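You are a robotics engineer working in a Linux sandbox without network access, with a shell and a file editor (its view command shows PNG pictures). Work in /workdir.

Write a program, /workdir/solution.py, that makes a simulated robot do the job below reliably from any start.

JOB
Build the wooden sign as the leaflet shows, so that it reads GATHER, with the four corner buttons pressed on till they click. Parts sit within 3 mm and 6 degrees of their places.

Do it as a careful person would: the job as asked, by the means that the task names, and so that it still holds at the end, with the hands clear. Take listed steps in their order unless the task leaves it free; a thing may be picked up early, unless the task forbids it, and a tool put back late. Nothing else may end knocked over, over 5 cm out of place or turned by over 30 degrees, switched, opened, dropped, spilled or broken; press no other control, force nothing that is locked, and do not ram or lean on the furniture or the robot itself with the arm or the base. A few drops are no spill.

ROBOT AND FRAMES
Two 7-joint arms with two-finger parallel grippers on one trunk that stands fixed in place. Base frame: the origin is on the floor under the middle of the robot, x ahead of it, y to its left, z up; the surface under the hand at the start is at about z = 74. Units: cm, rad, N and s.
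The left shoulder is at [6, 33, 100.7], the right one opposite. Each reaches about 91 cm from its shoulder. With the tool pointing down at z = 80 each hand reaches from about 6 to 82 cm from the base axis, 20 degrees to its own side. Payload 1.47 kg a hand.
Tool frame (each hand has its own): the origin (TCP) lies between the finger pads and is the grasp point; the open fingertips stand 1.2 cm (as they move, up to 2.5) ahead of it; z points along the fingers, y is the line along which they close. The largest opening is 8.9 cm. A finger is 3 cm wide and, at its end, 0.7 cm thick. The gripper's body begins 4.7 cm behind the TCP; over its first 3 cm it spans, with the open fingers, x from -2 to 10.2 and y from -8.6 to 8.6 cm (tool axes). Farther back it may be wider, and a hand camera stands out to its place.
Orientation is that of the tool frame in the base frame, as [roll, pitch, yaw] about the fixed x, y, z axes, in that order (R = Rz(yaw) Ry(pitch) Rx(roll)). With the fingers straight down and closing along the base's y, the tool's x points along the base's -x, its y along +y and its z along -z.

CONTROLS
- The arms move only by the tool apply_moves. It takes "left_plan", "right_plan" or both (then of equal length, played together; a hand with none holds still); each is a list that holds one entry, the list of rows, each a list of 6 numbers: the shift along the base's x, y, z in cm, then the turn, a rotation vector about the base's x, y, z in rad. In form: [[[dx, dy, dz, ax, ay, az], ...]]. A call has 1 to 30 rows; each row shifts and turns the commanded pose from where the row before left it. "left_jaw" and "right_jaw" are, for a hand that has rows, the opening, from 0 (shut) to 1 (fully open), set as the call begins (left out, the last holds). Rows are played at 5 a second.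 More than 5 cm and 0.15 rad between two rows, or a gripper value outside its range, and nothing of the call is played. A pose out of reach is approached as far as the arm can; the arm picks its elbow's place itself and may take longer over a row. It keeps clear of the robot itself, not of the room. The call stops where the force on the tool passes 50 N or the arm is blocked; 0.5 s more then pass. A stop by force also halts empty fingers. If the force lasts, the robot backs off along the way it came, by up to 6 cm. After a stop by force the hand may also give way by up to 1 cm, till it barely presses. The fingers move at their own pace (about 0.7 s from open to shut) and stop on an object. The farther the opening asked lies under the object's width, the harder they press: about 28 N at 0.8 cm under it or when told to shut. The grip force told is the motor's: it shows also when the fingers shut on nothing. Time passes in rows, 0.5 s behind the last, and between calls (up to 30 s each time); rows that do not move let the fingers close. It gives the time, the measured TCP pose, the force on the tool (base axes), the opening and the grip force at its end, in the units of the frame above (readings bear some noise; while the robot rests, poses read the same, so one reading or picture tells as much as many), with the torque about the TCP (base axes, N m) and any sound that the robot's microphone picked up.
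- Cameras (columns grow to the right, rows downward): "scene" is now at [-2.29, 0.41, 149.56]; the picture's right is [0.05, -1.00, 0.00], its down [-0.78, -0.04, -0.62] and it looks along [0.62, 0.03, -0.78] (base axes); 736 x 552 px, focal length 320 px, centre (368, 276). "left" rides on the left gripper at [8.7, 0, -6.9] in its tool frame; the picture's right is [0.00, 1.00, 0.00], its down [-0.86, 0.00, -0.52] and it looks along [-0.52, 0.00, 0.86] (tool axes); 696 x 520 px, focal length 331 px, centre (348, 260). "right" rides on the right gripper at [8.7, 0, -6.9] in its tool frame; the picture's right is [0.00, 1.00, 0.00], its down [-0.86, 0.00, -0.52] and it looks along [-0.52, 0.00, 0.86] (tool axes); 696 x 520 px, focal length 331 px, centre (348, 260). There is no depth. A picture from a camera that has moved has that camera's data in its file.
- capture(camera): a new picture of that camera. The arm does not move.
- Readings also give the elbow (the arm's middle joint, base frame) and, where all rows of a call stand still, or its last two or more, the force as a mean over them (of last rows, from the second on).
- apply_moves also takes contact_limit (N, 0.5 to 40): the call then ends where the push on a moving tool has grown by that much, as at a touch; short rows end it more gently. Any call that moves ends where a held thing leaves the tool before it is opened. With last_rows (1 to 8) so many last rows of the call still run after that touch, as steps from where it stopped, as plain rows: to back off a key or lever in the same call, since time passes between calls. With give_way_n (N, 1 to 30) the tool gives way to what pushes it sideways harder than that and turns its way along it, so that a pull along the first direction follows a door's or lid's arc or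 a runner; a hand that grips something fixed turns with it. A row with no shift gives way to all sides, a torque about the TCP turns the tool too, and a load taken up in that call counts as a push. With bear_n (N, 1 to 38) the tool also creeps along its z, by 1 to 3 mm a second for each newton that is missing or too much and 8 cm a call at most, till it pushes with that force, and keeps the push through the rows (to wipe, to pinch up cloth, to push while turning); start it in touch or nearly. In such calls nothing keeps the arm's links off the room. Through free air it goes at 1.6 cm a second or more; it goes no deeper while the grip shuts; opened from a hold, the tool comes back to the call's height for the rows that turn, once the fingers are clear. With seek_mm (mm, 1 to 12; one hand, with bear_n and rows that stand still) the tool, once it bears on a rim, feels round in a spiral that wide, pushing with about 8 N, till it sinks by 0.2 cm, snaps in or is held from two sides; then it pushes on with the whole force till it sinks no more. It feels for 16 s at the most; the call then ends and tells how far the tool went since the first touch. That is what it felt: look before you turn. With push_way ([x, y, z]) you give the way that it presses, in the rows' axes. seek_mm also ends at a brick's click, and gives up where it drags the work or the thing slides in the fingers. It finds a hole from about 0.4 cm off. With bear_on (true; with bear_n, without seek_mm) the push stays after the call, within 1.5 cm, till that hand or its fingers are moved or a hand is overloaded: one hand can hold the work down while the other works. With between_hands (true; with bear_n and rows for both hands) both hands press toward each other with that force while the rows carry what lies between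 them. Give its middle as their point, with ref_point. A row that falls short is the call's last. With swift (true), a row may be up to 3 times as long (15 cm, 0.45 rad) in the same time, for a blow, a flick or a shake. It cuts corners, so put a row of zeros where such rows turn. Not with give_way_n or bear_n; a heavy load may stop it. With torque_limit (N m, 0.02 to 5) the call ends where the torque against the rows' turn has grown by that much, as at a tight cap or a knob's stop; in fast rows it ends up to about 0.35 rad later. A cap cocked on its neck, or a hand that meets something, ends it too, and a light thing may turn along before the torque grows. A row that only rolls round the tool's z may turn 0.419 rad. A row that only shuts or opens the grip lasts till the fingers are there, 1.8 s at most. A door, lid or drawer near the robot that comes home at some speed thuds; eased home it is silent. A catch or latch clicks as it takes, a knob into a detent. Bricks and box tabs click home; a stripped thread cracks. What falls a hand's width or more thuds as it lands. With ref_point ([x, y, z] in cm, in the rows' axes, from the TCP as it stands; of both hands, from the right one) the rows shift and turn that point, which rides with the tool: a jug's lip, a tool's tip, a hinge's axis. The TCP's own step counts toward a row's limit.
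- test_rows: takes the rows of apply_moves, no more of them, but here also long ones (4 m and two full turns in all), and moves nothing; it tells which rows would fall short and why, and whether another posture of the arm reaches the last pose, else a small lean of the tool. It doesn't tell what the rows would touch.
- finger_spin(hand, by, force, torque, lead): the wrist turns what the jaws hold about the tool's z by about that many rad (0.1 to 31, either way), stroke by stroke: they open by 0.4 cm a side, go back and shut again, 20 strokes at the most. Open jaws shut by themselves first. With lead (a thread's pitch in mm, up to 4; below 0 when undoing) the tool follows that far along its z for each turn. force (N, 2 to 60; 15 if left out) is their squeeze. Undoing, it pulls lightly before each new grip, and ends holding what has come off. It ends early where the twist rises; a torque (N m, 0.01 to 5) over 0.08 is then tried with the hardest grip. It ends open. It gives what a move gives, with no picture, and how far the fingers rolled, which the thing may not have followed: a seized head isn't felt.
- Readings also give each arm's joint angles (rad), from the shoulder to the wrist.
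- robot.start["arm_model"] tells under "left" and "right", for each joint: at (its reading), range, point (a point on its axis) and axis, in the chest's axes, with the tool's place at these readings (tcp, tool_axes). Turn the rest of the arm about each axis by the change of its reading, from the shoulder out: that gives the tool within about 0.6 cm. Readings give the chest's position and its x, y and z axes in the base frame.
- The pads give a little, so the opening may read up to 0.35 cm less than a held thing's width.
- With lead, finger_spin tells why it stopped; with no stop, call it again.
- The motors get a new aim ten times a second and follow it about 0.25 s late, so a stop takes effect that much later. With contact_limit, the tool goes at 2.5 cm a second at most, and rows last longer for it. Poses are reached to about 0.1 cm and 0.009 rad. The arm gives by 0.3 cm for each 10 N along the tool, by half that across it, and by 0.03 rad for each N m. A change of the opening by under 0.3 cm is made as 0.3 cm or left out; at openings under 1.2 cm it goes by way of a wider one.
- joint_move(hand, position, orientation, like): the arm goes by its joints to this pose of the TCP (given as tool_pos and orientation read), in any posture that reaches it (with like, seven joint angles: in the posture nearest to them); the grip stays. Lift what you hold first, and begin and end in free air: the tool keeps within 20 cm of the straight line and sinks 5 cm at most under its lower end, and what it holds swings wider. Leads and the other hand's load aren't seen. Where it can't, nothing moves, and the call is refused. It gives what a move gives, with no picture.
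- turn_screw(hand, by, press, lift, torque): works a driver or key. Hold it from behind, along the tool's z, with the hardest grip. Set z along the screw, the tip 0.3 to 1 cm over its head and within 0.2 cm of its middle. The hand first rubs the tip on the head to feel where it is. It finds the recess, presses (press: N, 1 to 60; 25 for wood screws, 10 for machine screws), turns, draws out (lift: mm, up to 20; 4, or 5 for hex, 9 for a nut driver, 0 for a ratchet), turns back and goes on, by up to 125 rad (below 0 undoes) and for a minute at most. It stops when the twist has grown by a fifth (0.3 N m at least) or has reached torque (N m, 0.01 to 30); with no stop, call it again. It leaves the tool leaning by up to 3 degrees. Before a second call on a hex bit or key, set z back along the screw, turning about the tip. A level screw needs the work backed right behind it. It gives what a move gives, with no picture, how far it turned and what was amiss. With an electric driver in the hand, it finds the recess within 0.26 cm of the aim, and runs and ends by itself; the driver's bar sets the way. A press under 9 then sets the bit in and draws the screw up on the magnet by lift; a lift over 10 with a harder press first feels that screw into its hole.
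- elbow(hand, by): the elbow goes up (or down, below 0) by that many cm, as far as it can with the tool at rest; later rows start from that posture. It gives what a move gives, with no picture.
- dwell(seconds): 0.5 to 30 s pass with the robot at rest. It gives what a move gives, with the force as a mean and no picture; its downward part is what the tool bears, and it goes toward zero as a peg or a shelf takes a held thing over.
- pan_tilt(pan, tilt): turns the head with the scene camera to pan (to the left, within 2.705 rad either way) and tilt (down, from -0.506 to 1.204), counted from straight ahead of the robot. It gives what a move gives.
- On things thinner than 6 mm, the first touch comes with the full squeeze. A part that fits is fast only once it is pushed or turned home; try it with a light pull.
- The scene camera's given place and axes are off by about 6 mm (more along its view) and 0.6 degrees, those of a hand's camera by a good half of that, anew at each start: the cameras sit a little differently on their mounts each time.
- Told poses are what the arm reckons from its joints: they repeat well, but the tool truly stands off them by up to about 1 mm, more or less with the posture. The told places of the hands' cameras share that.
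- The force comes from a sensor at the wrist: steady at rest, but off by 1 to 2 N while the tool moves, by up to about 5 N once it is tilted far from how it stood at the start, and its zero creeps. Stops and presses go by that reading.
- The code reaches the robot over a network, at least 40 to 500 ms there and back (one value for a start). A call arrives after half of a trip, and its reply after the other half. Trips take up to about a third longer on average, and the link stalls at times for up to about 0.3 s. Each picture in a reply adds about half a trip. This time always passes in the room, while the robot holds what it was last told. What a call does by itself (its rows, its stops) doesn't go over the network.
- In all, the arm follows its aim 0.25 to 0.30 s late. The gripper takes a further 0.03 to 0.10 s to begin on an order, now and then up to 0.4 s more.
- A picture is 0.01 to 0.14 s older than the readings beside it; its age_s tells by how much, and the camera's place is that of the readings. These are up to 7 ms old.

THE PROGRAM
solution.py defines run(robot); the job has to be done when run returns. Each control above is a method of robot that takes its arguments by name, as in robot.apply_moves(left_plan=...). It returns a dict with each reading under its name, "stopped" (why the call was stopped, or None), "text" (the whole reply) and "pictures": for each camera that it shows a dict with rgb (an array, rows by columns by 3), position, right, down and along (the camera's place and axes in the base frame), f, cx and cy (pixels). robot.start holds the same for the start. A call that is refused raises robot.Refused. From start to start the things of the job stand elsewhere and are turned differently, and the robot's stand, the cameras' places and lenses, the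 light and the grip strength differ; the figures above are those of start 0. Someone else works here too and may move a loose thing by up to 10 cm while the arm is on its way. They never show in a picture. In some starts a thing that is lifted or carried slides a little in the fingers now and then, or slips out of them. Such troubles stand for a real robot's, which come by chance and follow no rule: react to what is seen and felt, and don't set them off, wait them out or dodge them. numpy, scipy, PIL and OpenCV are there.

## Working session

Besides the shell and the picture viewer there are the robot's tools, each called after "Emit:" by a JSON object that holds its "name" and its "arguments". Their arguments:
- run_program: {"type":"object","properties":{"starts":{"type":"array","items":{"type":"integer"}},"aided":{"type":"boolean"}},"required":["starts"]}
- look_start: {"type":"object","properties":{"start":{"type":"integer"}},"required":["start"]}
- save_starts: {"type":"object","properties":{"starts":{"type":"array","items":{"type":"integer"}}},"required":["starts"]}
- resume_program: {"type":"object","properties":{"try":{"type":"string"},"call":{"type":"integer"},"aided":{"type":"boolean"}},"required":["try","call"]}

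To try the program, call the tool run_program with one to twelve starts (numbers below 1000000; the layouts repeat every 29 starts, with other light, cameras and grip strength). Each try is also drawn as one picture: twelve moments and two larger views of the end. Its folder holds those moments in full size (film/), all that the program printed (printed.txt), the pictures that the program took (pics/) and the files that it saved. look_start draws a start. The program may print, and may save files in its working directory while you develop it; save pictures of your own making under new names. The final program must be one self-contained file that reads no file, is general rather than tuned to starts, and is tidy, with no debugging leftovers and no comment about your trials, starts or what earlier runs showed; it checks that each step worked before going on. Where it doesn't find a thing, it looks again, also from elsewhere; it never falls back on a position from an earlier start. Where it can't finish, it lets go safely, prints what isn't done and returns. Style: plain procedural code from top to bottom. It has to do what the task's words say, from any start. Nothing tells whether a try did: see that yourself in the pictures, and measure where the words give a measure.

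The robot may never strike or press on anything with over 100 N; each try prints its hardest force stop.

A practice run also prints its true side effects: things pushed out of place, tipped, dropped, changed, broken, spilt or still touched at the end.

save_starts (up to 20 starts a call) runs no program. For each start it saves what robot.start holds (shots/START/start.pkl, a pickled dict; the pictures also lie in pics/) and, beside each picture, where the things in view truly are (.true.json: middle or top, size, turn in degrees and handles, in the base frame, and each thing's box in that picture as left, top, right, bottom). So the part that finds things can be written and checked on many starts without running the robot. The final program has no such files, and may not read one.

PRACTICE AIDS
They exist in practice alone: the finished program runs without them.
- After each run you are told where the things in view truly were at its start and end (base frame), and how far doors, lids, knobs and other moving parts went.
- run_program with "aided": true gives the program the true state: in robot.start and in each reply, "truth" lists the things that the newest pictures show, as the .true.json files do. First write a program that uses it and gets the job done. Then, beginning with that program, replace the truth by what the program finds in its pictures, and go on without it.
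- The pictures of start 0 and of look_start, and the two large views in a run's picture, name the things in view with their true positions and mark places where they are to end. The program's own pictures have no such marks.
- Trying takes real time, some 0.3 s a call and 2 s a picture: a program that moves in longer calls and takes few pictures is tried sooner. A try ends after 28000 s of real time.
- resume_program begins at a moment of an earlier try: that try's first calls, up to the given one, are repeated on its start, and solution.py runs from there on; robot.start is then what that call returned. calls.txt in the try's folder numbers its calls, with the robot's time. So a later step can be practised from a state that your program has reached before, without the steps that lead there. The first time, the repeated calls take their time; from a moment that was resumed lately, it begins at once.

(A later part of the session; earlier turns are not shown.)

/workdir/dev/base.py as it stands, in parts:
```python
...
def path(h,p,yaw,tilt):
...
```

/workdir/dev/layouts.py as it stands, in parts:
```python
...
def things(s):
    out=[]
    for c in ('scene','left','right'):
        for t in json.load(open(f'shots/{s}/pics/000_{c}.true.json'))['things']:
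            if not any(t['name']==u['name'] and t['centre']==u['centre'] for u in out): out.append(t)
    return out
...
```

Emit:
{"name": "run_program", "arguments": {"starts": [2]}}

```text
start 2: the program ran to its end; ended at 46 s after 54 calls; force stops 0; side effects: none; picture: runs/007_start2/film.png
truly, at the start (base frame, cm): sign backer middle [67.6, -4.2, 76.2], turned -91.0 degrees; teal slat middle [63.8, 20.2, 74.5], turned 3.0 degrees; long frame rail middle [47.5, -1.9, 74.8], turned -89.0 degrees; short frame rail middle [69.7, -24.3, 74.8], turned -95.0 degrees; teal slat middle [57.0, 40.9, 74.5], turned -7.0 degrees; long frame rail middle [53.7, -2.5, 74.8], turned -86.0 degrees; short frame rail middle [83.6, -39.1, 74.8], turned 64.0 degrees; red letter middle [52.8, -55.1, 74.8], turned 34.0 degrees; orange letter middle [44.2, -24.7, 74.8], turned 153.0 degrees; yellow letter middle [60.1, -37.4, 74.8], turned -88.0 degrees; green letter middle [69.6, -35.0, 74.8], turned -176.0 degrees; blue letter middle [54.7, -25.4, 74.8], turned 2.0 degrees; purple letter middle [52.0, -31.9, 74.8], turned -78.0 degrees; white slat middle [60.2, 27.9, 74.8], turned 0.0 degrees; gold corner button middle [54.8, -41.3, 74.8], turned 83.0 degrees; gold corner button middle [49.1, -42.9, 74.8], turned -120.0 degrees
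truly, at the end (base frame, cm): sign backer middle [67.6, -4.2, 76.2], turned -91.0 degrees; teal slat middle [63.8, 20.2, 74.5], turned 3.0 degrees; long frame rail middle [47.5, -1.9, 74.8], turned -89.0 degrees; short frame rail middle [69.7, -24.3, 74.8], turned -95.0 degrees; teal slat middle [57.0, 40.9, 74.5], turned -7.0 degrees; long frame rail middle [53.7, -2.5, 74.8], turned -86.0 degrees; short frame rail middle [83.6, -39.1, 74.8], turned 64.0 degrees; red letter middle [52.8, -55.1, 74.8], turned 34.0 degrees; orange letter middle [44.2, -24.7, 74.8], turned 153.0 degrees; yellow letter middle [60.1, -37.4, 74.8], turned -88.0 degrees; green letter middle [69.6, -35.0, 74.8], turned -176.0 degrees; blue letter middle [54.7, -25.4, 74.8], turned 2.0 degrees; purple letter middle [52.0, -31.9, 74.8], turned -78.0 degrees; white slat middle [60.2, 27.9, 74.8], turned 0.0 degrees; gold corner button middle [80.6, 4.2, 74.8], turned -84.0 degrees; gold corner button middle [76.2, -48.2, 74.8], turned 50.0 degrees
15  0.   -0.91] [ 0.002  -0.0004  0.0114] 13.2
    cam   [ 0.1815 -0.0844 -0.8999] [ 0.0023 -0.0008  0.0116] 13.2
    down  [ 0.17  0.02 -1.79] [ 0.0021 -0.0014  0.0114] 14.8
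    cam   [ 0.1726 -0.0335 -1.771 ] [ 0.0025 -0.001   0.0115] 14.8
    step  [ 0.18  0.02 -1.76] [ 0.0021 -0.0014  0.0114] 16.1
    step  [ 0.17  0.02 -1.77] [ 0.0021 -0.0014  0.0114] 17.0
    step  [ 0.27  0.04 -1.76] [ 0.0041 -0.0013  0.0114] 18.0
    step  [ 0.27  0.03 -1.77] [ 0.0021 -0.0014  0.0194] 18.9
    step  [ 0.27  0.04 -1.77] [ 0.0021 -0.0014  0.0194] 19.8
    step  [ 0.27  0.04 -1.77] [ 0.0021 -0.0014  0.0194] 20.8
    step  [ 0.38  0.04 -1.77] [ 0.0031 -0.0013  0.0194] 21.8
    step  [ 0.36  0.02 -1.79] [ 0.0021 -0.0014  0.0284] 22.7
go right [ 60 -10  82] -3.5 0 err [0.06 0.11 0.07] [-0.001  0.002 -0.005] None 26.5 q [1.105, 0.782, -0.89, 1.67, 0.691, 1.037, 0.349] pred [ 1.12  0.79 -0.91  1.68  0.71  1.04  0.33]
    jm0   [-0.01  0.01 -0.05] [ 0.002   0.0035 -0.0016] 27.5
    cam   [-0.0451 -0.0692  0.0049] [ 0.0002  0.003  -0.001 ] 27.5
    cam   [-0.0437 -0.0581  0.0137] [ 0.0004  0.0028 -0.0009] 27.5
    cam   [-0.0332 -0.0489  0.0127] [ 0.0004  0.0027 -0.0008] 27.5
    jm1   [ 0.   -0.03  0.  ] [ 0.002   0.0035 -0.0016] 29.4
    cam   [-0.0321 -0.048   0.0218] [ 0.0004  0.0025 -0.0009] 29.4
    jm2   [0.08 0.03 0.  ] [ 0.002   0.0035 -0.0016] 30.7
    cam   [ 0.0586 -0.0156  0.0021] [ 0.0009  0.0024 -0.0008] 30.7
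    jm3   [ 0.08  0.   -0.03] [0.0007 0.003  0.0074] 32.0
    cam   [ 0.0422 -0.0293 -0.019 ] [0.0006 0.0024 0.008 ] 32.0
    jm4   [0.11 0.02 0.03] [0.0003 0.002  0.0074] 33.3
    cam   [ 0.0733 -0.0182  0.0302] [0.0006 0.0023 0.0079] 33.3
    jm5   [ 0.13 -0.03  0.01] [0.0003 0.002  0.0074] 34.6
    cam   [ 0.114  -0.0287  0.0191] [0.0006 0.0022 0.0079] 34.6
    down  [ 0.13  0.   -0.91] [0.0007 0.003  0.0074] 36.3
    cam   [ 0.1009 -0.0496 -0.9076] [0.0001 0.0027 0.0076] 36.3
    down  [ 0.18 -0.01 -1.8 ] [0.0003 0.002  0.0074] 37.9
    cam   [ 0.1306 -0.0416 -1.8181] [0.0004 0.0025 0.0081] 37.9
    step  [ 0.15  0.   -1.81] [0.0003 0.002  0.0074] 39.2
    step  [ 0.25 -0.01 -1.81] [0.0019 0.0036 0.0164] 40.1
    step  [ 0.24  0.   -1.81] [0.0012 0.0017 0.0164] 41.1
    step  [ 0.24  0.   -1.81] [0.0012 0.0017 0.0164] 42.0
    step  [ 0.24  0.   -1.81] [0.0012 0.0017 0.0164] 43.0
    step  [ 0.36  0.03 -1.82] [0.0012 0.0017 0.0164] 44.0
    step  [ 0.36  0.02 -1.83] [0.0014 0.0027 0.0254] 44.9
    step  [ 0.36  0.02 -1.83] [0.0007 0.0008 0.0254] 45.9
```

```bash
cd /workdir; cat runs/007_start2/printed.txt | cut -c1-110
```

```text
go right [ 55 -20  84] -1.5 0 err [0.09 0.04 0.01] [ 0.002  0.001 -0.001] None 2.9 q [1.161, 0.492, -0.976, 2.
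    jm0   [-0.02  0.02 -0.06] [ 0.002  -0.0003  0.0024] 4.0
    cam   [-0.0079 -0.0774  0.0559] [ 0.0029 -0.0013  0.0021] 4.0
    cam   [-0.0076 -0.0679  0.0566] [ 0.0028 -0.0012  0.0022] 4.0
    cam   [-0.0087 -0.0689  0.0578] [ 0.0026 -0.001   0.0021] 4.0
    jm1   [-0.02 -0.01  0.03] [ 0.002  -0.0004  0.0004] 5.9
    cam   [-0.0132 -0.0699  0.0485] [ 0.0025 -0.0005  0.0021] 5.9
    jm2   [0.09 0.   0.02] [ 0.0021 -0.0014  0.0024] 7.2
    cam   [ 0.0817 -0.0609  0.0403] [ 0.0023 -0.0011  0.0021] 7.2
    jm3   [0.09 0.   0.03] [ 0.002  -0.0003  0.0004] 8.6
    cam   [ 0.0853 -0.0587  0.0469] [ 0.0027 -0.0004  0.002 ] 8.6
    jm4   [ 0.1  -0.01  0.  ] [ 0.002  -0.0004  0.0114] 10.1
    cam   [ 0.1109 -0.0547  0.0203] [ 0.0023 -0.0011  0.0113] 10.1
    jm5   [0.12 0.01 0.02] [ 0.0021 -0.0014  0.0114] 11.5
    cam   [ 0.1095 -0.0539  0.0292] [ 0.0025 -0.0013  0.011 ] 11.5
    down  [ 0.15  0.   -0.91] [ 0.002  -0.0004  0.0114] 13.2
    cam   [ 0.1815 -0.0844 -0.8999] [ 0.0023 -0.0008  0.0116] 13.2
    down  [ 0.17  0.02 -1.79] [ 0.0021 -0.0014  0.0114] 14.8
    cam   [ 0.1726 -0.0335 -1.771 ] [ 0.0025 -0.001   0.0115] 14.8
    step  [ 0.18  0.02 -1.76] [ 0.0021 -0.0014  0.0114] 16.1
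    step  [ 0.17  0.02 -1.77] [ 0.0021 -0.0014  0.0114] 17.0
    step  [ 0.27  0.04 -1.76] [ 0.0041 -0.0013  0.0114] 18.0
    step  [ 0.27  0.03 -1.77] [ 0.0021 -0.0014  0.0194] 18.9
    step  [ 0.27  0.04 -1.77] [ 0.0021 -0.0014  0.0194] 19.8
    step  [ 0.27  0.04 -1.77] [ 0.0021 -0.0014  0.0194] 20.8
    step  [ 0.38  0.04 -1.77] [ 0.0031 -0.0013  0.0194] 21.8
    step  [ 0.36  0.02 -1.79] [ 0.0021 -0.0014  0.0284] 22.7
go right [ 60 -10  82] -3.5 0 err [0.06 0.11 0.07] [-0.001  0.002 -0.005] None 26.5 q [1.105, 0.782, -0.89, 1.
    jm0   [-0.01  0.01 -0.05] [ 0.002   0.0035 -0.0016] 27.5
    cam   [-0.0451 -0.0692  0.0049] [ 0.0002  0.003  -0.001 ] 27.5
    cam   [-0.0437 -0.0581  0.0137] [ 0.0004  0.0028 -0.0009] 27.5
    cam   [-0.0332 -0.0489  0.0127] [ 0.0004  0.0027 -0.0008] 27.5
    jm1   [ 0.   -0.03  0.  ] [ 0.002   0.0035 -0.0016] 29.4
    cam   [-0.0321 -0.048   0.0218] [ 0.0004  0.0025 -0.0009] 29.4
    jm2   [0.08 0.03 0.  ] [ 0.002   0.0035 -0.0016] 30.7
    cam   [ 0.0586 -0.0156  0.0021] [ 0.0009  0.0024 -0.0008] 30.7
    jm3   [ 0.08  0.   -0.03] [0.0007 0.003  0.0074] 32.0
    cam   [ 0.0422 -0.0293 -0.019 ] [0.0006 0.0024 0.008 ] 32.0
    jm4   [0.11 0.02 0.03] [0.0003 0.002  0.0074] 33.3
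    cam   [ 0.0733 -0.0182  0.0302] [0.0006 0.0023 0.0079] 33.3
    jm5   [ 0.13 -0.03  0.01] [0.0003 0.002  0.0074] 34.6
    cam   [ 0.114  -0.0287  0.0191] [0.0006 0.0022 0.0079] 34.6
    down  [ 0.13  0.   -0.91] [0.0007 0.003  0.0074] 36.3
    cam   [ 0.1009 -0.0496 -0.9076] [0.0001 0.0027 0.0076] 36.3
    down  [ 0.18 -0.01 -1.8 ] [0.0003 0.002  0.0074] 37.9
    cam   [ 0.1306 -0.0416 -1.8181] [0.0004 0.0025 0.0081] 37.9
    step  [ 0.15  0.   -1.81] [0.0003 0.002  0.0074] 39.2
    step  [ 0.25 -0.01 -1.81] [0.0019 0.0036 0.0164] 40.1
    step  [ 0.24  0.   -1.81] [0.0012 0.0017 0.0164] 41.1
    step  [ 0.24  0.   -1.81] [0.0012 0.0017 0.0164] 42.0
    step  [ 0.24  0.   -1.81] [0.0012 0.0017 0.0164] 43.0
    step  [ 0.36  0.03 -1.82] [0.0012 0.0017 0.0164] 44.0
    step  [ 0.36  0.02 -1.83] [0.0014 0.0027 0.0254] 44.9
    step  [ 0.36  0.02 -1.83] [0.0007 0.0008 0.0254] 45.9
```

```bash
cd /workdir; cat > dev/eng.py <<'E'
import numpy as np, cv2
from scipy.spatial.transform import Rotation as Rot
inv=np.linalg.inv
UP=np.array([0,0,1.])
def frame(R=np.eye(3),p=(0,0,0)):
    T=np.eye(4);T[:3,:3]=R;T[:3,3]=p;return T
def flat(x,y,z,a): return frame(Rot.from_euler('z',a).as_matrix(),(x,y,z))
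def twist(v): return frame(Rot.from_rotvec(v[3:]).as_matrix(),v[:3])
def tf(T,P): return np.asarray(P,float)@T[:3,:3].T+T[:3,3]
def told(pic): return frame(Rot.from_matrix(np.c_[pic['right'],pic['down'],pic['along']]).as_matrix(),pic['position'])
MOUNT=frame(Rot.from_matrix([[0,-.8559,-.5171],[1,0,0],[0,-.5171,.8559]]).as_matrix(),[8.7,0,-6.9])
def line(a,b,n1,n2,sharp=1,step=.3,n=None):
    a,b=np.array(a,float),np.array(b,float);l=np.linalg.norm(b-a);n=n or max(1,round(l/step))
    s=(np.arange(n)+.5)/n
    return np.c_[a+s[:,None]*(b-a),np.tile(np.r_[(b-a)/l,n1,n2,sharp],(n,1))]
def ring(x,y,z,r,a1,a2,sharp=1,n=16):
    t=np.arange(n)*2*np.pi/n;u=np.c_[np.cos(t),np.sin(t),0*t]
    return np.c_[u*r+[x,y,z],np.cross(UP,u),u*np.cos(a1)+UP*np.sin(a1),u*np.cos(a2)+UP*np.sin(a2),np.full(n,sharp)]
def lathe(x,y,prof,sharp,n=16,m=None):
    """prof: (r,z) from the foot up"""
    ang=[-np.pi/2]+[np.arctan2(r0-r1,z1-z0) for (r0,z0),(r1,z1) in zip(prof,prof[1:])]+[np.pi/2]
    E=[ring(x,y,z,r,ang[i],ang[i+1],sharp[i],n) for i,(r,z) in enumerate(prof)]
    u=lambda t:np.array([np.cos(t),np.sin(t),0])
    for i,((r0,z0),(r1,z1)) in enumerate(zip(prof,prof[1:])):
        if z1-z0>.25:
            a=ang[i+1]
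            for t in np.arange(32)*np.pi/16:
                E.append(line(u(t)*r0+[x,y,z0],u(t)*r1+[x,y,z1],*[u(t+s*np.pi/32)*np.cos(a)+UP*np.sin(a) for s in(-1,1)],0,.15,m))
    return np.vstack(E)
def block(x0,x1,y0,y1,z0,z1,step=.3,ns=None):
    c=[(x0,y0),(x1,y0),(x1,y1),(x0,y1)];N=[(0,-1,0),(1,0,0),(0,1,0),(-1,0,0)];E=[]
    for i in range(4):
        a,b=c[i],c[(i+1)%4]; n=ns[i%2] if ns else None
        E+=[line([*a,z1],[*b,z1],N[i],UP,1,step,n),line([*a,z0],[*b,z0],N[i],-UP,1,step,n),line([*a,z0],[*a,z1],N[i],N[i-1],0,step,3)]
    return np.vstack(E)
def hole(x,y,z,r): return ring(x,y,z,r,np.pi,np.pi/2)
def prep(rgb):
    im=cv2.GaussianBlur(rgb.astype(np.float32),(0,0),.7)
    gx=cv2.Scharr(im,-1,1,0)/32;gy=cv2.Scharr(im,-1,0,1)/32
    return np.dstack([(gx*gx).sum(2),(gx*gy).sum(2),(gy*gy).sum(2),cv2.GaussianBlur(im.mean(2),(0,0),2)])
def project(v,P):
    Q=tf(inv(v['T']),P);return Q[...,:2]/np.maximum(Q[...,2:],1e-3)*v['f']+v['c']
def hidden(c,P,T,boxes):
    Ti=inv(T);a=tf(Ti,P);d=tf(Ti,c)-a;d[np.abs(d)<1e-9]=1e-9;h=np.zeros(len(P),bool)
    for b in boxes:
        t0=(np.array(b[::2])-a)/d;t1=(np.array(b[1::2])-a)/d
        lo=np.minimum(t0,t1).max(1);hi=np.maximum(t0,t1).min(1)
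        h|=(hi>np.maximum(lo,.004))&(lo<1)
    return h
def hand_boxes(w):
    return [(-1.7,1.7,w/2-.3,w/2+1.7,-3,2.6),(-1.7,1.7,-w/2-1.7,-w/2+.3,-3,2.6),(-2.2,2.2,-9,9,-9,-1.8)]
def visible(v,E,T,occ):
    c=v['T'][:3,3];d=tf(inv(T),c)-E[:,:3];d/=np.linalg.norm(d,axis=1)[:,None]
    f1=(E[:,6:9]*d).sum(1)>0;f2=(E[:,9:12]*d).sum(1)>0
    ok=(f1^f2)|(f1&f2&(E[:,12]>0))
    P=tf(T,E[:,:3]);u=project(v,P)
    ok&=(u>5).all(1)&(u<2*v['c']-5).all(1)&(np.abs((E[:,3:6]*d).sum(1))<.97)
    i=np.flatnonzero(ok)
    for To,b in occ: i=i[~hidden(c,P[i],To,b)]
    return i
def sample(J,u):
    sh=u.shape[:-1];u=u.reshape(-1,1,2).astype(np.float32)
    if len(u)==0: return np.zeros(sh+(4,))
    k=len(u);w=1000;u=np.concatenate([u,np.zeros((-k%w,1,2),np.float32)]).reshape(-1,w,2)
    return cv2.remap(J,u,None,cv2.INTER_LINEAR).reshape(-1,4)[:k].reshape(sh+(4,))
def normals(v,E,T):
    u=project(v,tf(T,E[:,:3]));t=project(v,tf(T,E[:,:3]+.01*E[:,3:6]))-u;t/=np.linalg.norm(t,axis=1)[:,None]
    return u,np.c_[-t[:,1],t[:,0]]
def measure(v,E,T,reach):
    u,n=normals(v,E,T);s=np.arange(-reach-1,reach+1.01,.5)
    J=sample(v['J'],u[:,None]+s[None,:,None]*n[:,None]-.5)
    a,b=n[:,:1],n[:,1:]
    g=np.sqrt(np.maximum(J[...,0]*a*a+2*J[...,1]*a*b+J[...,2]*b*b,0))
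    rel=g/(J[...,3]+30)
    peak=np.zeros(g.shape,bool);peak[:,2:-2]=(g[:,2:-2]>=g[:,1:-3])&(g[:,2:-2]>g[:,3:-1])
    k=np.argmax(peak*rel/(rel+.06)*np.exp(-.5*(s/reach)**2),1).clip(2,len(s)-3);r=np.arange(len(u))
    l,m,h=g[r,k-2],g[r,k],g[r,k+2]
    off=s[k]+np.clip((h-l)/(2*np.maximum(2*m-l-h,1e-6)),-.5,.5)
    w=peak[r,k]*np.clip((rel[r,k]-.02)/.06,0,1)
    return u+off[:,None]*n,n,w,off
E
cat > dev/geo.py <<'E'
import sys;sys.path.insert(0,'dev')
from eng import *
import pickle
from scipy.optimize import least_squares
np.set_printoptions(precision=3,suppress=True,linewidth=170)
G=dict(bt=.8,bl=16,bw=7.5,px=15,py=6.5,pr=.35,ph=4.4,mr=.25,mh=.8,mx=15,sl=16,sw=2.45,st=1.,thx=15,thy=1.45,thr=.42,whr=.32,whx=15,rl=16,rw=1,rh=1.6,lap=14,laph=.8,rhr=.42,rhx=15,shx=6.5,shr=.42,srl=7.5,wt=1.)
def models(g):
    M={}
    E=[block(-g['bl'],g['bl'],-g['bw'],g['bw'],0,g['bt'],ns=(60,30))];B=[(-16,16,-7.5,7.5,0,.75)]
    for sx in(-1,1):
        for sy in(-1,1):
            E.append(lathe(sx*g['px'],sy*g['py'],[(g['pr'],g['bt']),(g['pr'],g['ph']-.1),(g['pr']-.1,g['ph'])],[1,1,0],m=12))
        E.append(lathe(sx*g['mx'],0,[(g['mr'],g['bt']),(g['mr'],g['bt']+g['mh']-.1),(g['mr']-.1,g['bt']+g['mh'])],[1,1,0],m=4))
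    M['sign backer']=(np.vstack(E),B)
    M['teal slat']=(np.vstack([block(-g['sl'],g['sl'],-g['sw'],g['sw'],0,g['st'],ns=(60,14))]+[hole(s*g['thx'],-g['thy'],g['st'],g['thr']) for s in(-1,1)]),[(-16,16,-2.45,2.45,0,.97)])
    M['white slat']=(np.vstack([block(-g['sl'],g['sl'],-g['sw'],g['sw'],0,g['wt'],ns=(60,14))]+[hole(s*g['whx'],0,g['wt'],g['whr']) for s in(-1,1)]),[(-16,16,-2.45,2.45,0,.97)])
    a=block(-g['rl'],g['rl'],-g['rw'],g['rw'],0,g['laph'],ns=(64,6));b=block(-g['lap'],g['lap'],-g['rw'],g['rw'],g['laph'],g['rh'],ns=(56,6))
    a0=block(-16,16,-1,1,0,.8,ns=(64,6));b0=block(-14,14,-1,1,.8,1.6,ns=(56,6))
    M['long frame rail']=(np.vstack([a[(a0[:,2]<.79)|(abs(a0[:,0])>14)],b[(b0[:,2]>.81)|(abs(b0[:,0])>13.99)]]+[hole(s*g['rhx'],0,g['laph'],g['rhr']) for s in(-1,1)]),[(-16,16,-1,1,0,.77),(-14,14,-1,1,0,1.57)])
    a=block(-g['rw'],g['rw'],-g['srl'],g['srl'],0,g['rh'],ns=(6,30));a0=block(-1,1,-7.5,7.5,0,1.6,ns=(6,30))
    M['short frame rail']=(np.vstack([a[(a0[:,2]>1.5)|(abs(a0[:,1])<5.4)]]+[hole(0,s*g['shx'],g['rh'],g['shr']) for s in(-1,1)]),[(-1,1,-7.5,7.5,.8,1.57)])
    return M
def load(path):
    L=pickle.load(open(path,'rb'));V=[]
    for l in L:
        p=l['pic'];V.append(dict(h=l['h'],tag=l['tag'],told=told(p),T=told(p),f=p['f'],c=np.array([p['cx'],p['cy']]),J=prep(p['rgb']),rgb=p['rgb'],w=l['r'][l['h']+'_grip_width'],q=l['r'][l['h']+'_joint angles']))
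    return L,V
def draw(v,items,s=2):
    im=cv2.resize(v['rgb'][...,::-1],None,fx=s,fy=s,interpolation=cv2.INTER_CUBIC)
    for u,w in items:
        for p,k in zip(u,w): cv2.circle(im,(int((p[0]*s-.5)*16),int((p[1]*s-.5)*16)),12,(255,0,255) if k>.2 else (255,255,0),-1,cv2.LINE_AA,4)
    return im
E
cat > dev/ba1.py <<'E'
from geo import *
from layouts import things
L,V=load('runs/005_start2/log.pkl')
M=models(G)
P=[dict(n=t['name'],x=np.array([*t['centre'][:2],np.radians(t['yaw'])])) for t in things(2) if t['name'] in M]
for p in P:
    if p['n']=='teal slat': print(p)
X={h:np.zeros(6) for h in('left','right')};Z=[74.];F={h:np.zeros(2) for h in X}
keys=list(G)
def cam(v,X,d=None):
    T=v['told']@twist(X[v['h']])
    if d is not None:
        c=(v['told']@inv(MOUNT))[:3,3];T=frame(p=c)@twist(d)@frame(p=-c)@T
    return T
D=np.zeros((len(V),6))
def corr(reach):
    C=[];M=models(G)
    for k,v in enumerate(V):
        v['T']=cam(v,X,D[k]);Ts=[flat(*p['x'][:2],Z[0],p['x'][2]) for p in P]
        occ=[(T,M[p['n']][1]) for p,T in zip(P,Ts)]+[(v['told']@inv(MOUNT),hand_boxes(v['w']))]
        for j,(p,T) in enumerate(zip(P,Ts)):
            E=M[p['n']][0];i=visible(v,E,T,occ)
            i=i[np.linalg.norm(tf(T,E[i,:3])-v['T'][:3,3],axis=1)<45]
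            if len(i)<5: continue
            u,n,w,off=measure(v,E[i],T,reach);C.append((k,j,i,u,n,w,off))
    return C
def pack(): return np.r_[X['left'],X['right'],Z,np.ravel([p['x'] for p in P]),[G[k] for k in keys],F['left'],F['right'],D.ravel()]
def unpack(z):
    X['left']=z[:6].copy();X['right']=z[6:12].copy();Z[0]=z[12];o=13
    for p in P:p['x']=z[o:o+3].copy();o+=3
    for k in keys:G[k]=z[o];o+=1
    F['left']=z[o:o+2].copy();F['right']=z[o+2:o+4].copy();D[:]=z[o+4:].reshape(-1,6)
def resid(C,M):
    R=[]
    for k,j,i,u,n,w,off in C:
        v=V[k];p=P[j];v['T']=cam(v,X,D[k])
        q=(project(v,tf(flat(*p['x'][:2],Z[0],p['x'][2]),M[p['n']][0][i,:3]))-v['c'])/v['f']
        q=q*(1+F[v['h']][0]+F[v['h']][1]*(q*q).sum(1,keepdims=True))*v['f']+v['c']
        R.append(((q-u)*n).sum(1))
    return np.concatenate(R)
def step(reach,geo,lens,dv,sc):
    C=corr(reach);z=pack();W=np.concatenate([c[5] for c in C]);vk=np.concatenate([np.full(len(c[5]),c[0]) for c in C])
    n0=13+3*len(P);n1=n0+len(keys);n2=n1+4
    M=models(G);r=resid(C,M);J=np.zeros((len(r),len(z)),np.float32)
    for a in list(range(n0))+(list(range(n0,n1)) if geo else [])+(list(range(n1,n2)) if lens else []):
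        z2=z.copy();z2[a]+=1e-4;unpack(z2);J[:,a]=(resid(C,models(G) if n0<=a<n1 else M)-r)/1e-4
    unpack(z)
    if dv:
        for a in range(6):
            D[:,a]+=1e-4;J[np.arange(len(r)),n2+vk*6+a]=(resid(C,M)-r)/1e-4;D[:,a]-=1e-4
    pr=np.full(len(z),1e-3);pr[n2:]=np.tile([1/.05**2]*3+[1/.001**2]*3,len(V))*3;z0=z.copy();z0[n2:]=0
    d=np.zeros(len(z))
    for _ in range(4):
        e=r+J@d;w=W/(1+(e/sc)**2);d=np.linalg.solve((J.T*w)@J+np.diag(pr),-(J.T@(w*r))-pr*(z-z0))
    unpack(z+d);e=r+J@d
    print(reach,len(r),'med',np.median(abs(e[W>.3])).round(3),X['left'],X['right'],Z[0].round(3),F)
    return C
for reach in(10,8,6,4,3): C=step(reach,0,0,0,reach/3)
for reach in(3,2,2): C=step(reach,1,0,0,.6)
print({k:round(float(v),3) for k,v in G.items()})
for reach in(2,2,1.5): C=step(reach,1,0,1,.4)
print({k:round(float(v),3) for k,v in G.items()})
for p in P:print(p['n'],p['x'][:2],np.degrees(p['x'][2]).round(2))
for k,v in enumerate(V):print(k,v['tag'],D[k]*[10,10,10,1000,1000,1000],v['q'])
pickle.dump((X,Z,P,G,D),open('dev/ba1.pkl','wb'))
ims=[draw(V[k],[(c[3]-c[6][:,None]*c[4],c[5]) for c in C if c[0]==k],1.4) for k in(8,23,32,37)]
cv2.imwrite('dev/a.png',np.vstack([np.hstack(ims[:2]),np.hstack(ims[2:])]))
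C=step(1.5,1,1,1,.4)
E
time python3 dev/ba1.py
```

```text
{'n': 'teal slat', 'x': array([63.8  , 20.2  ,  0.052])}
{'n': 'teal slat', 'x': array([57.   , 40.9  , -0.122])}
10 18923 med 1.343 [-0.091  0.053  0.06   0.016 -0.007  0.004] [ 0.045 -0.022 -0.547 -0.001 -0.     0.001] 74.033 {'left': array([0., 0.]), 'right': array([0., 0.])}
8 19055 med 0.576 [-0.078 -0.294  0.082  0.013 -0.009  0.005] [ 0.037 -0.014 -0.766 -0.    -0.001  0.001] 73.975 {'left': array([0., 0.]), 'right': array([0., 0.])}
6 19419 med 0.381 [-0.094 -0.569  0.021  0.005 -0.009  0.005] [ 0.033 -0.003 -0.804 -0.    -0.001  0.001] 73.989 {'left': array([0., 0.]), 'right': array([0., 0.])}
4 19600 med 0.363 [-0.096 -0.582  0.021  0.005 -0.009  0.005] [ 0.032  0.    -0.804  0.    -0.001  0.001] 73.989 {'left': array([0., 0.]), 'right': array([0., 0.])}
3 19608 med 0.355 [-0.096 -0.582  0.022  0.005 -0.009  0.005] [ 0.032  0.    -0.803  0.    -0.001  0.001] 73.988 {'left': array([0., 0.]), 'right': array([0., 0.])}
3 19608 med 0.269 [-0.094 -0.583  0.02   0.005 -0.009  0.005] [ 0.039  0.002 -0.796  0.    -0.001  0.001] 73.99 {'left': array([0., 0.]), 'right': array([0., 0.])}
2 19511 med 0.263 [-0.094 -0.583  0.02   0.005 -0.009  0.005] [ 0.04   0.005 -0.796  0.001 -0.001  0.001] 73.99 {'left': array([0., 0.]), 'right': array([0., 0.])}
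2 19510 med 0.262 [-0.094 -0.583  0.02   0.005 -0.009  0.005] [ 0.041  0.005 -0.797  0.001 -0.001  0.001] 73.99 {'left': array([0., 0.]), 'right': array([0., 0.])}
{'bt': 0.867, 'bl': 16.011, 'bw': 7.495, 'px': 15.011, 'py': 6.485, 'pr': 0.382, 'ph': 4.383, 'mr': 0.292, 'mh': 0.926, 'mx': 15.007, 'sl': 16.006, 'sw': 2.474, 'st': 0.991, 'thx': 15.005, 'thy': 1.497, 'thr': 0.43, 'whr': 0.325, 'whx': 14.998, 'rl': 16.023, 'rw': 1.005, 'rh': 1.563, 'lap': 13.977, 'laph': 0.782, 'rhr': 0.425, 'rhx': 15.014, 'shx': 6.482, 'shr': 0.419, 'srl': 7.485, 'wt': 1.002}
2 19511 med 0.128 [-0.111 -0.594  0.031  0.005 -0.008  0.006] [ 0.059 -0.008 -0.827 -0.    -0.002  0.001] 74.005 {'left': array([0., 0.]), 'right': array([0., 0.])}
2 19550 med 0.127 [-0.111 -0.594  0.031  0.005 -0.008  0.006] [ 0.06  -0.008 -0.826 -0.    -0.002  0.001] 74.004 {'left': array([0., 0.]), 'right': array([0., 0.])}
1.5 19551 med 0.127 [-0.111 -0.594  0.031  0.005 -0.008  0.006] [ 0.06  -0.008 -0.826 -0.    -0.002  0.001] 74.005 {'left': array([0., 0.]), 'right': array([0., 0.])}
{'bt': 0.864, 'bl': 16.024, 'bw': 7.503, 'px': 15.017, 'py': 6.495, 'pr': 0.385, 'ph': 4.37, 'mr': 0.294, 'mh': 0.91, 'mx': 15.012, 'sl': 15.994, 'sw': 2.472, 'st': 0.992, 'thx': 14.99, 'thy': 1.496, 'thr': 0.43, 'whr': 0.327, 'whx': 14.988, 'rl': 16.026, 'rw': 1.003, 'rh': 1.564, 'lap': 13.981, 'laph': 0.781, 'rhr': 0.425, 'rhx': 15.02, 'shx': 6.492, 'shr': 0.42, 'srl': 7.492, 'wt': 0.996}
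sign backer [67.556 -4.246] -90.89
teal slat [63.742 20.207] 2.77
long frame rail [47.43  -1.868] -89.35
short frame rail [ 69.574 -24.354] -95.44
teal slat [57.057 40.876] -7.38
long frame rail [53.659 -2.487] -86.45
short frame rail [ 84.264 -39.429] 64.37
white slat [60.214 27.898] -0.12
0  [ 0.19   0.356  0.145  0.508 -0.277  0.002] [1.367, -0.614, -0.791, 2.14, -0.426, 1.475, -2.421]
1 cal [ 0.439 -0.031  0.014  0.089 -0.384 -0.427] [1.943, -0.311, -1.646, 1.941, -0.335, 1.201, -2.723]
2 cal [-0.152  0.075  0.068  0.158  0.185 -0.123] [2.806, -0.942, -2.175, 0.969, -0.518, 1.981, -2.693]
3 cal [ 0.269  0.357 -0.094  0.301 -0.254 -0.052] [2.545, -0.229, -2.187, 1.885, -0.211, 1.129, -1.136]
4 cal [ 0.534  0.212  0.178  0.038 -0.764  0.309] [2.443, -0.103, -2.381, 1.967, -0.077, 1.103, 1.667]
5 cal [ 0.247  0.068  0.098  0.214 -0.123  0.111] [2.569, -0.422, -2.283, 1.669, -0.333, 1.199, 0.361]
6 cal [ 0.508 -0.036  0.132  0.087 -0.556  0.064] [2.335, 0.178, -2.152, 2.398, 0.143, 0.459, 0.093]
7 cal [ 0.315 -0.376  0.242 -0.112 -0.606 -0.904] [2.461, -0.241, -2.44, 2.079, 0.442, 0.932, -1.843]
8 cal [-0.068  0.315 -0.299  0.385  0.371 -0.005] [2.93, -0.628, -2.187, 1.663, -0.862, 1.552, 2.536]
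9 red [0. 0. 0. 0. 0. 0.] [1.412, -0.609, -2.142, 2.41, -1.244, 0.127, 0.314]
10 red [0. 0. 0. 0. 0. 0.] [2.133, -0.527, -2.288, 2.135, -1.203, 0.963, 2.224]
11 orange [-0.49   0.409 -0.008  0.029  0.154  0.318] [2.089, 0.059, -1.974, 2.667, -2.311, 0.009, 2.433]
12 yellow [-0.169 -0.024 -0.11  -0.058  0.006  0.152] [2.185, -0.442, -2.449, 2.318, -1.578, 0.101, 1.176]
13 yellow [0. 0. 0. 0. 0. 0.] [2.681, -0.696, -2.395, 1.82, -1.054, 1.192, 2.388]
14 green [-0.265 -0.296 -0.165 -0.121  0.04   0.117] [2.238, -0.745, -2.285, 2.011, -1.435, 0.389, 0.986]
15 green [-0.183 -0.455 -0.113 -0.027  0.073 -0.232] [2.875, -0.988, -2.412, 1.311, -1.115, 1.382, 2.258]
16 blue [ 0.048  0.202 -0.012  0.009  0.06   0.05 ] [2.157, -0.38, -2.122, 2.473, -1.768, 0.288, 1.618]
17 blue [-0.195 -0.175 -0.177 -0.021  0.095 -0.07 ] [2.81, -0.724, -2.253, 1.857, -1.014, 1.33, 2.613]
18 purple [-0.161 -0.049 -0.016 -0.043  0.064  0.125] [1.984, -0.279, -2.166, 2.532, -1.967, 0.113, 1.682]
19 part [ 0.089  0.199  0.076  0.05  -0.    -0.157] [2.368, -0.447, -2.072, 2.276, -1.154, 0.497, 1.187]
20 part [ 0.211 -0.255  0.128 -0.068 -0.123 -0.157] [2.485, -0.614, -2.154, 2.063, -1.197, 0.599, 1.122]
21 part [ 0.175  0.115  0.042  0.142  0.015 -0.151] [2.402, -0.276, -2.044, 2.508, -1.304, 0.367, 1.508]
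22 part [ 0.104 -0.253 -0.248 -0.093  0.029 -0.115] [2.424, -0.653, -2.241, 2.072, -1.258, 0.511, 1.07]
23 post [ 0.456 -0.103 -0.136 -0.15  -0.957 -0.029] [2.512, -0.684, -2.218, 1.85, -0.452, 0.848, 2.035]
24 post [ 0.356 -0.195  0.102 -0.074 -0.631  0.08 ] [2.728, -0.939, -2.311, 1.36, -0.499, 1.065, 1.977]
25 cal [-0.191 -0.068 -0.269 -0.036  0.189 -0.172] [0.688, 0.049, -0.531, 1.95, 0.026, 1.152, -2.995]
26 cal [-0.258  0.186 -0.221  0.232  0.135 -0.115] [0.187, 0.745, -0.122, 1.007, 0.127, 1.883, -3.058]
27 cal [-0.247  0.22  -0.08   0.377  0.106 -0.043] [0.492, 0.145, -0.223, 1.897, 0.045, 1.103, -1.319]
28 cal [-0.131 -0.072 -0.15   0.179  0.166  0.054] [0.445, 0.079, -0.421, 1.977, 0.033, 1.089, 1.58]
29 cal [-0.037  0.009 -0.05   0.014  0.171  0.199] [0.421, 0.323, -0.323, 1.662, 0.108, 1.182, 0.065]
30 cal [ 0.063  0.055  0.264 -0.061 -0.072  0.095] [0.487, -0.106, -0.312, 2.409, -0.239, 0.445, 0.37]
31 cal [-0.193  0.241  0.163  0.169 -0.068 -0.14 ] [0.623, 0.417, -0.119, 1.717, -0.4, 1.286, 2.25]
32 cal [-0.157 -0.031 -0.077  0.16   0.274 -0.164] [0.311, 0.195, -0.344, 2.065, 0.67, 1.023, -2.004]
33 part [ 0.257  0.04   0.135 -0.151 -0.114 -0.261] [-0.541, -0.105, 0.806, 2.913, 0.319, -0.093, -0.047]
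34 part [ 0.16  -0.204  0.233 -0.156 -0.065 -0.067] [-2.578, -0.187, 2.751, 2.574, 0.251, 0.0, -0.061]
35 part [-0.182 -0.107  0.176 -0.216  0.011 -0.155] [-2.581, -0.45, 2.723, 2.176, 0.545, 0.183, -0.309]
36 part [-0.139 -0.355 -0.157 -0.053  0.022  0.294] [-2.529, -0.686, 2.655, 1.815, 0.571, 0.36, -0.223]
37 part [-0.349  0.054  0.107  0.09   0.137 -0.126] [-1.887, -0.419, 2.34, 2.244, 0.393, 0.258, 0.188]
38 part [-0.078 -0.074  0.085  0.103  0.086 -0.027] [-2.073, -0.557, 2.44, 2.014, 0.464, 0.358, 0.098]
39 part [-0.218  0.228  0.044  0.155  0.106 -0.163] [-1.473, -0.326, 2.098, 2.578, 0.347, 0.082, 0.353]
40 peg [-0.03  -0.069 -0.076  0.136  0.372  0.087] [-2.201, -0.574, 2.108, 2.082, 0.88, 0.974, 0.953]
41 post [-0.528 -0.111  0.022  0.015  0.696  0.025] [-2.185, -0.831, 2.238, 1.578, 0.925, 1.126, 1.344]
1.5 19551 med 0.127 [-0.111 -0.594  0.028  0.004 -0.008  0.006] [ 0.06  -0.007 -0.819 -0.    -0.002  0.001] 74.004 {'left': array([0., 0.]), 'right': array([-0.,  0.])}
real	0m20.184s
user	0m23.784s
sys	0m1.284s
```

View /workdir/dev/a.png

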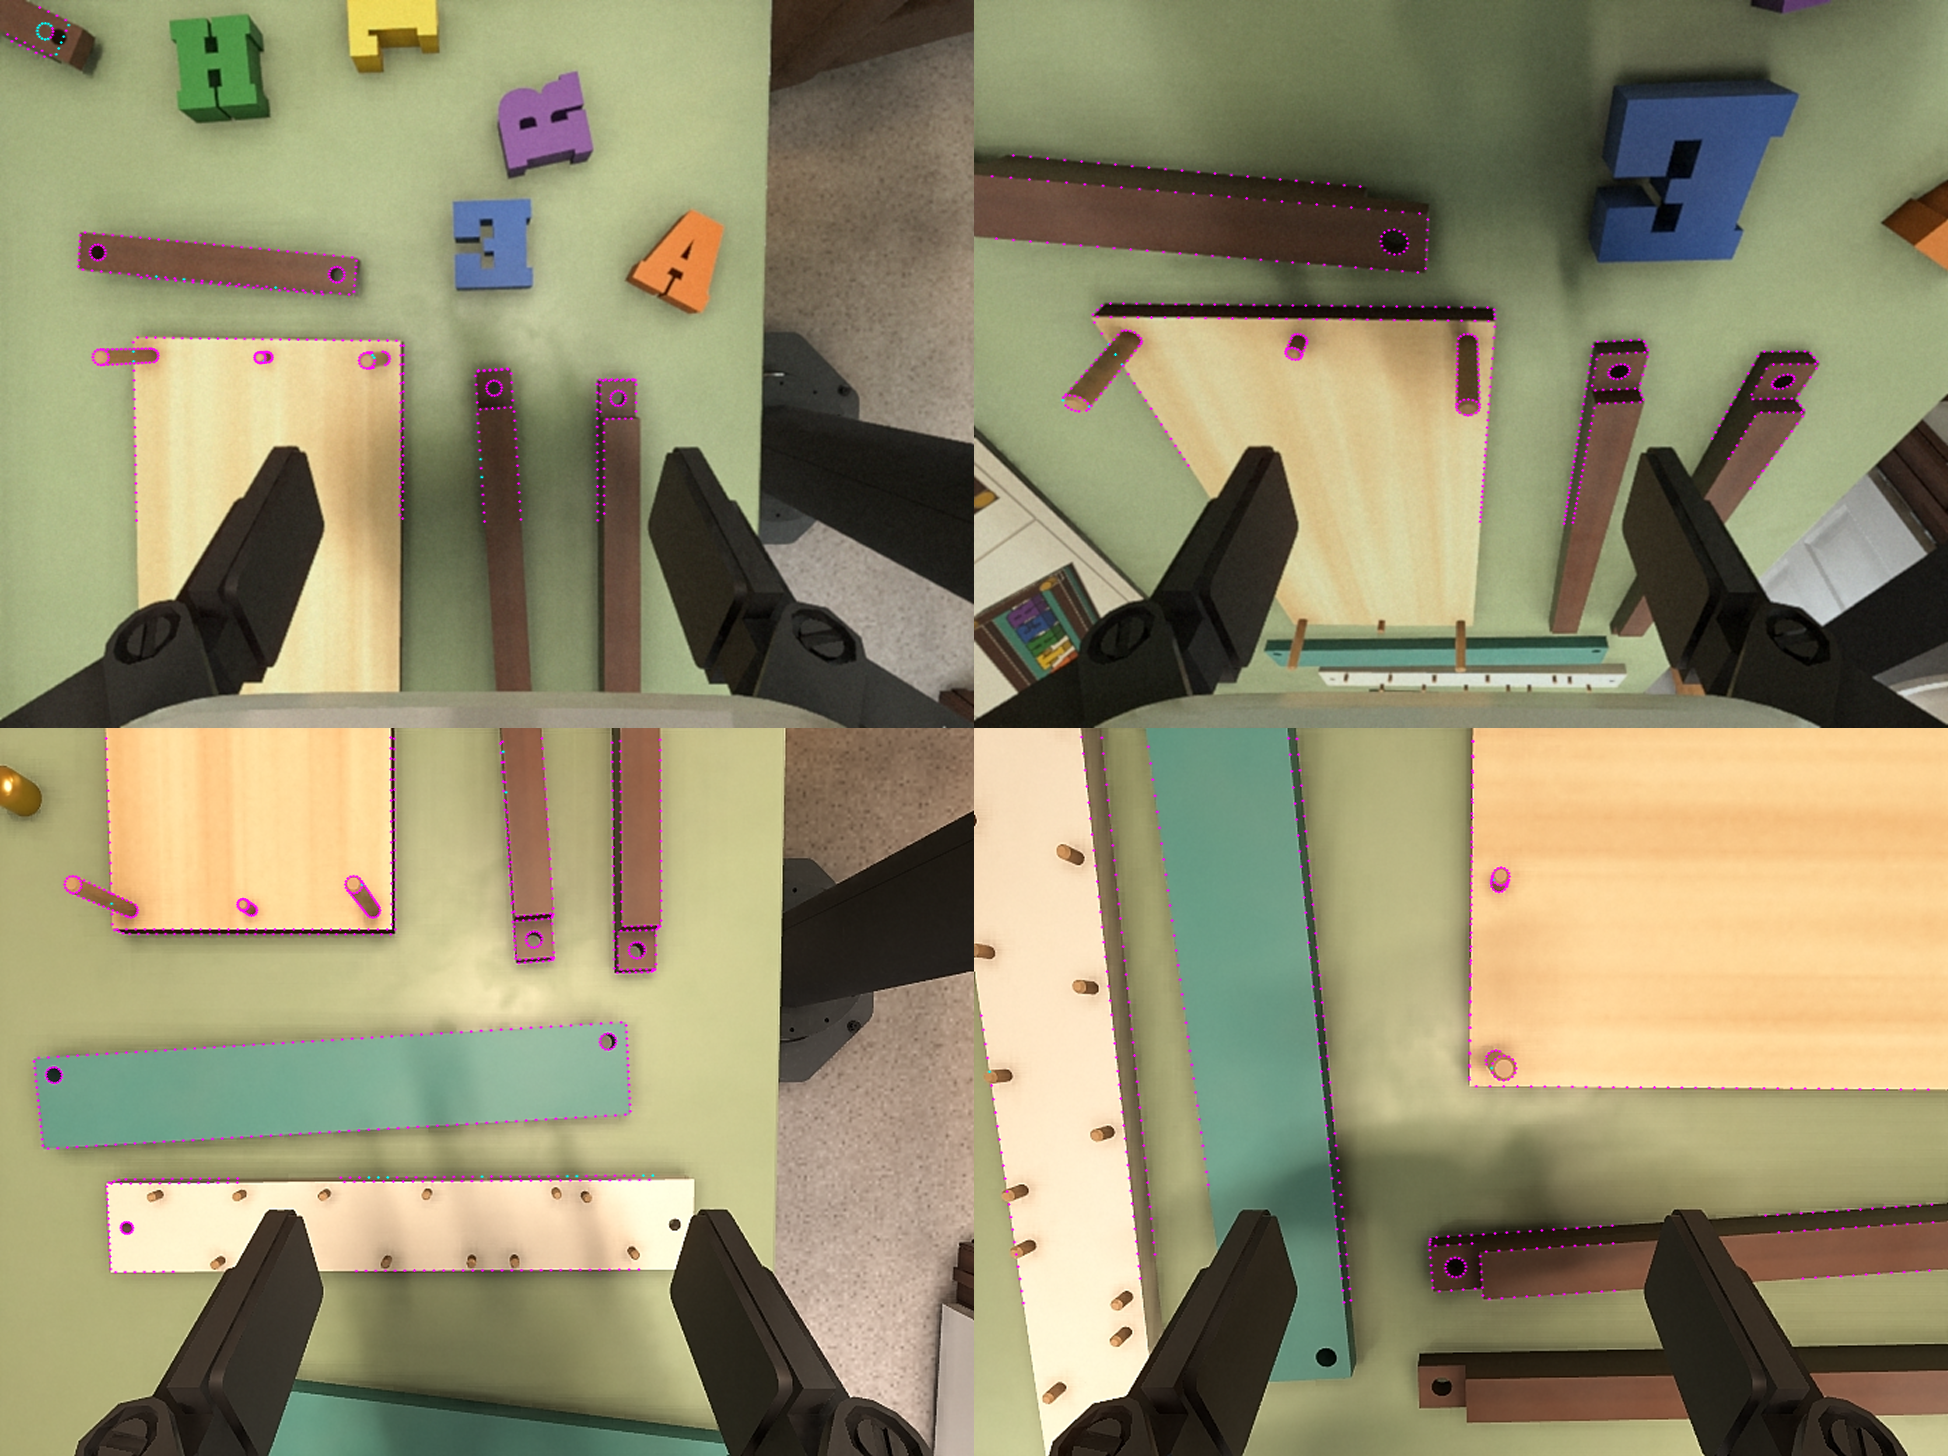

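```bash
cd /workdir; cat > dev/rect.py <<'E'
from geo import *
from layouts import things
L,V=load('runs/005_start2/log.pkl')
X,Z,P,G,D=pickle.load(open('dev/ba1.pkl','rb'))
for v,d in zip(V,D):
    c=(v['told']@inv(MOUNT))[:3,3];v['T']=frame(p=c)@twist(d)@frame(p=-c)@v['told']@twist(X[v['h']])
def rectify(v,T,w,h,s):
    x,y=np.meshgrid((np.arange(int(2*w*s))+.5)/s-w,h-(np.arange(int(2*h*s))+.5)/s)
    u=project(v,tf(T,np.dstack([x,y,0*x]))).astype(np.float32)-.5
    return cv2.remap(v['rgb'][...,::-1].copy(),u,None,cv2.INTER_CUBIC)
if __name__=='__main__':
    T={t['name']:t for t in things(2)};ims=[]
    for n,k in(('red',10),('orange',11),('yellow',12),('green',15),('blue',17),('purple',18)):
        t=T[n+' letter'];im=rectify(V[k],flat(*t['centre'][:2],75.6,np.radians(t['yaw'])),3,3,100)
        for i in range(0,600,50):
            for j in range(0,600,50): cv2.circle(im,(i,j),2 if i%100 or j%100 else 3,(255,255,255),-1)
        ims.append(im)
    cv2.imwrite('dev/a.png',np.vstack([np.hstack(ims[:3]),np.hstack(ims[3:])]))
    p=[p for p in P if p['n']=='white slat'][0]['x'];ims=[]
    for k in(31,33,35):
        im=rectify(V[k],flat(p[0],p[1],75.7,p[2]),17,3,55)
        for i in range(34):
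            for j in range(6): cv2.circle(im,(i*55,j*55),2,(255,0,0),-1)
        ims.append(im)
    cv2.imwrite('dev/b.png',np.vstack(ims))
E
python3 dev/rect.py
```

```text
(no output)
```

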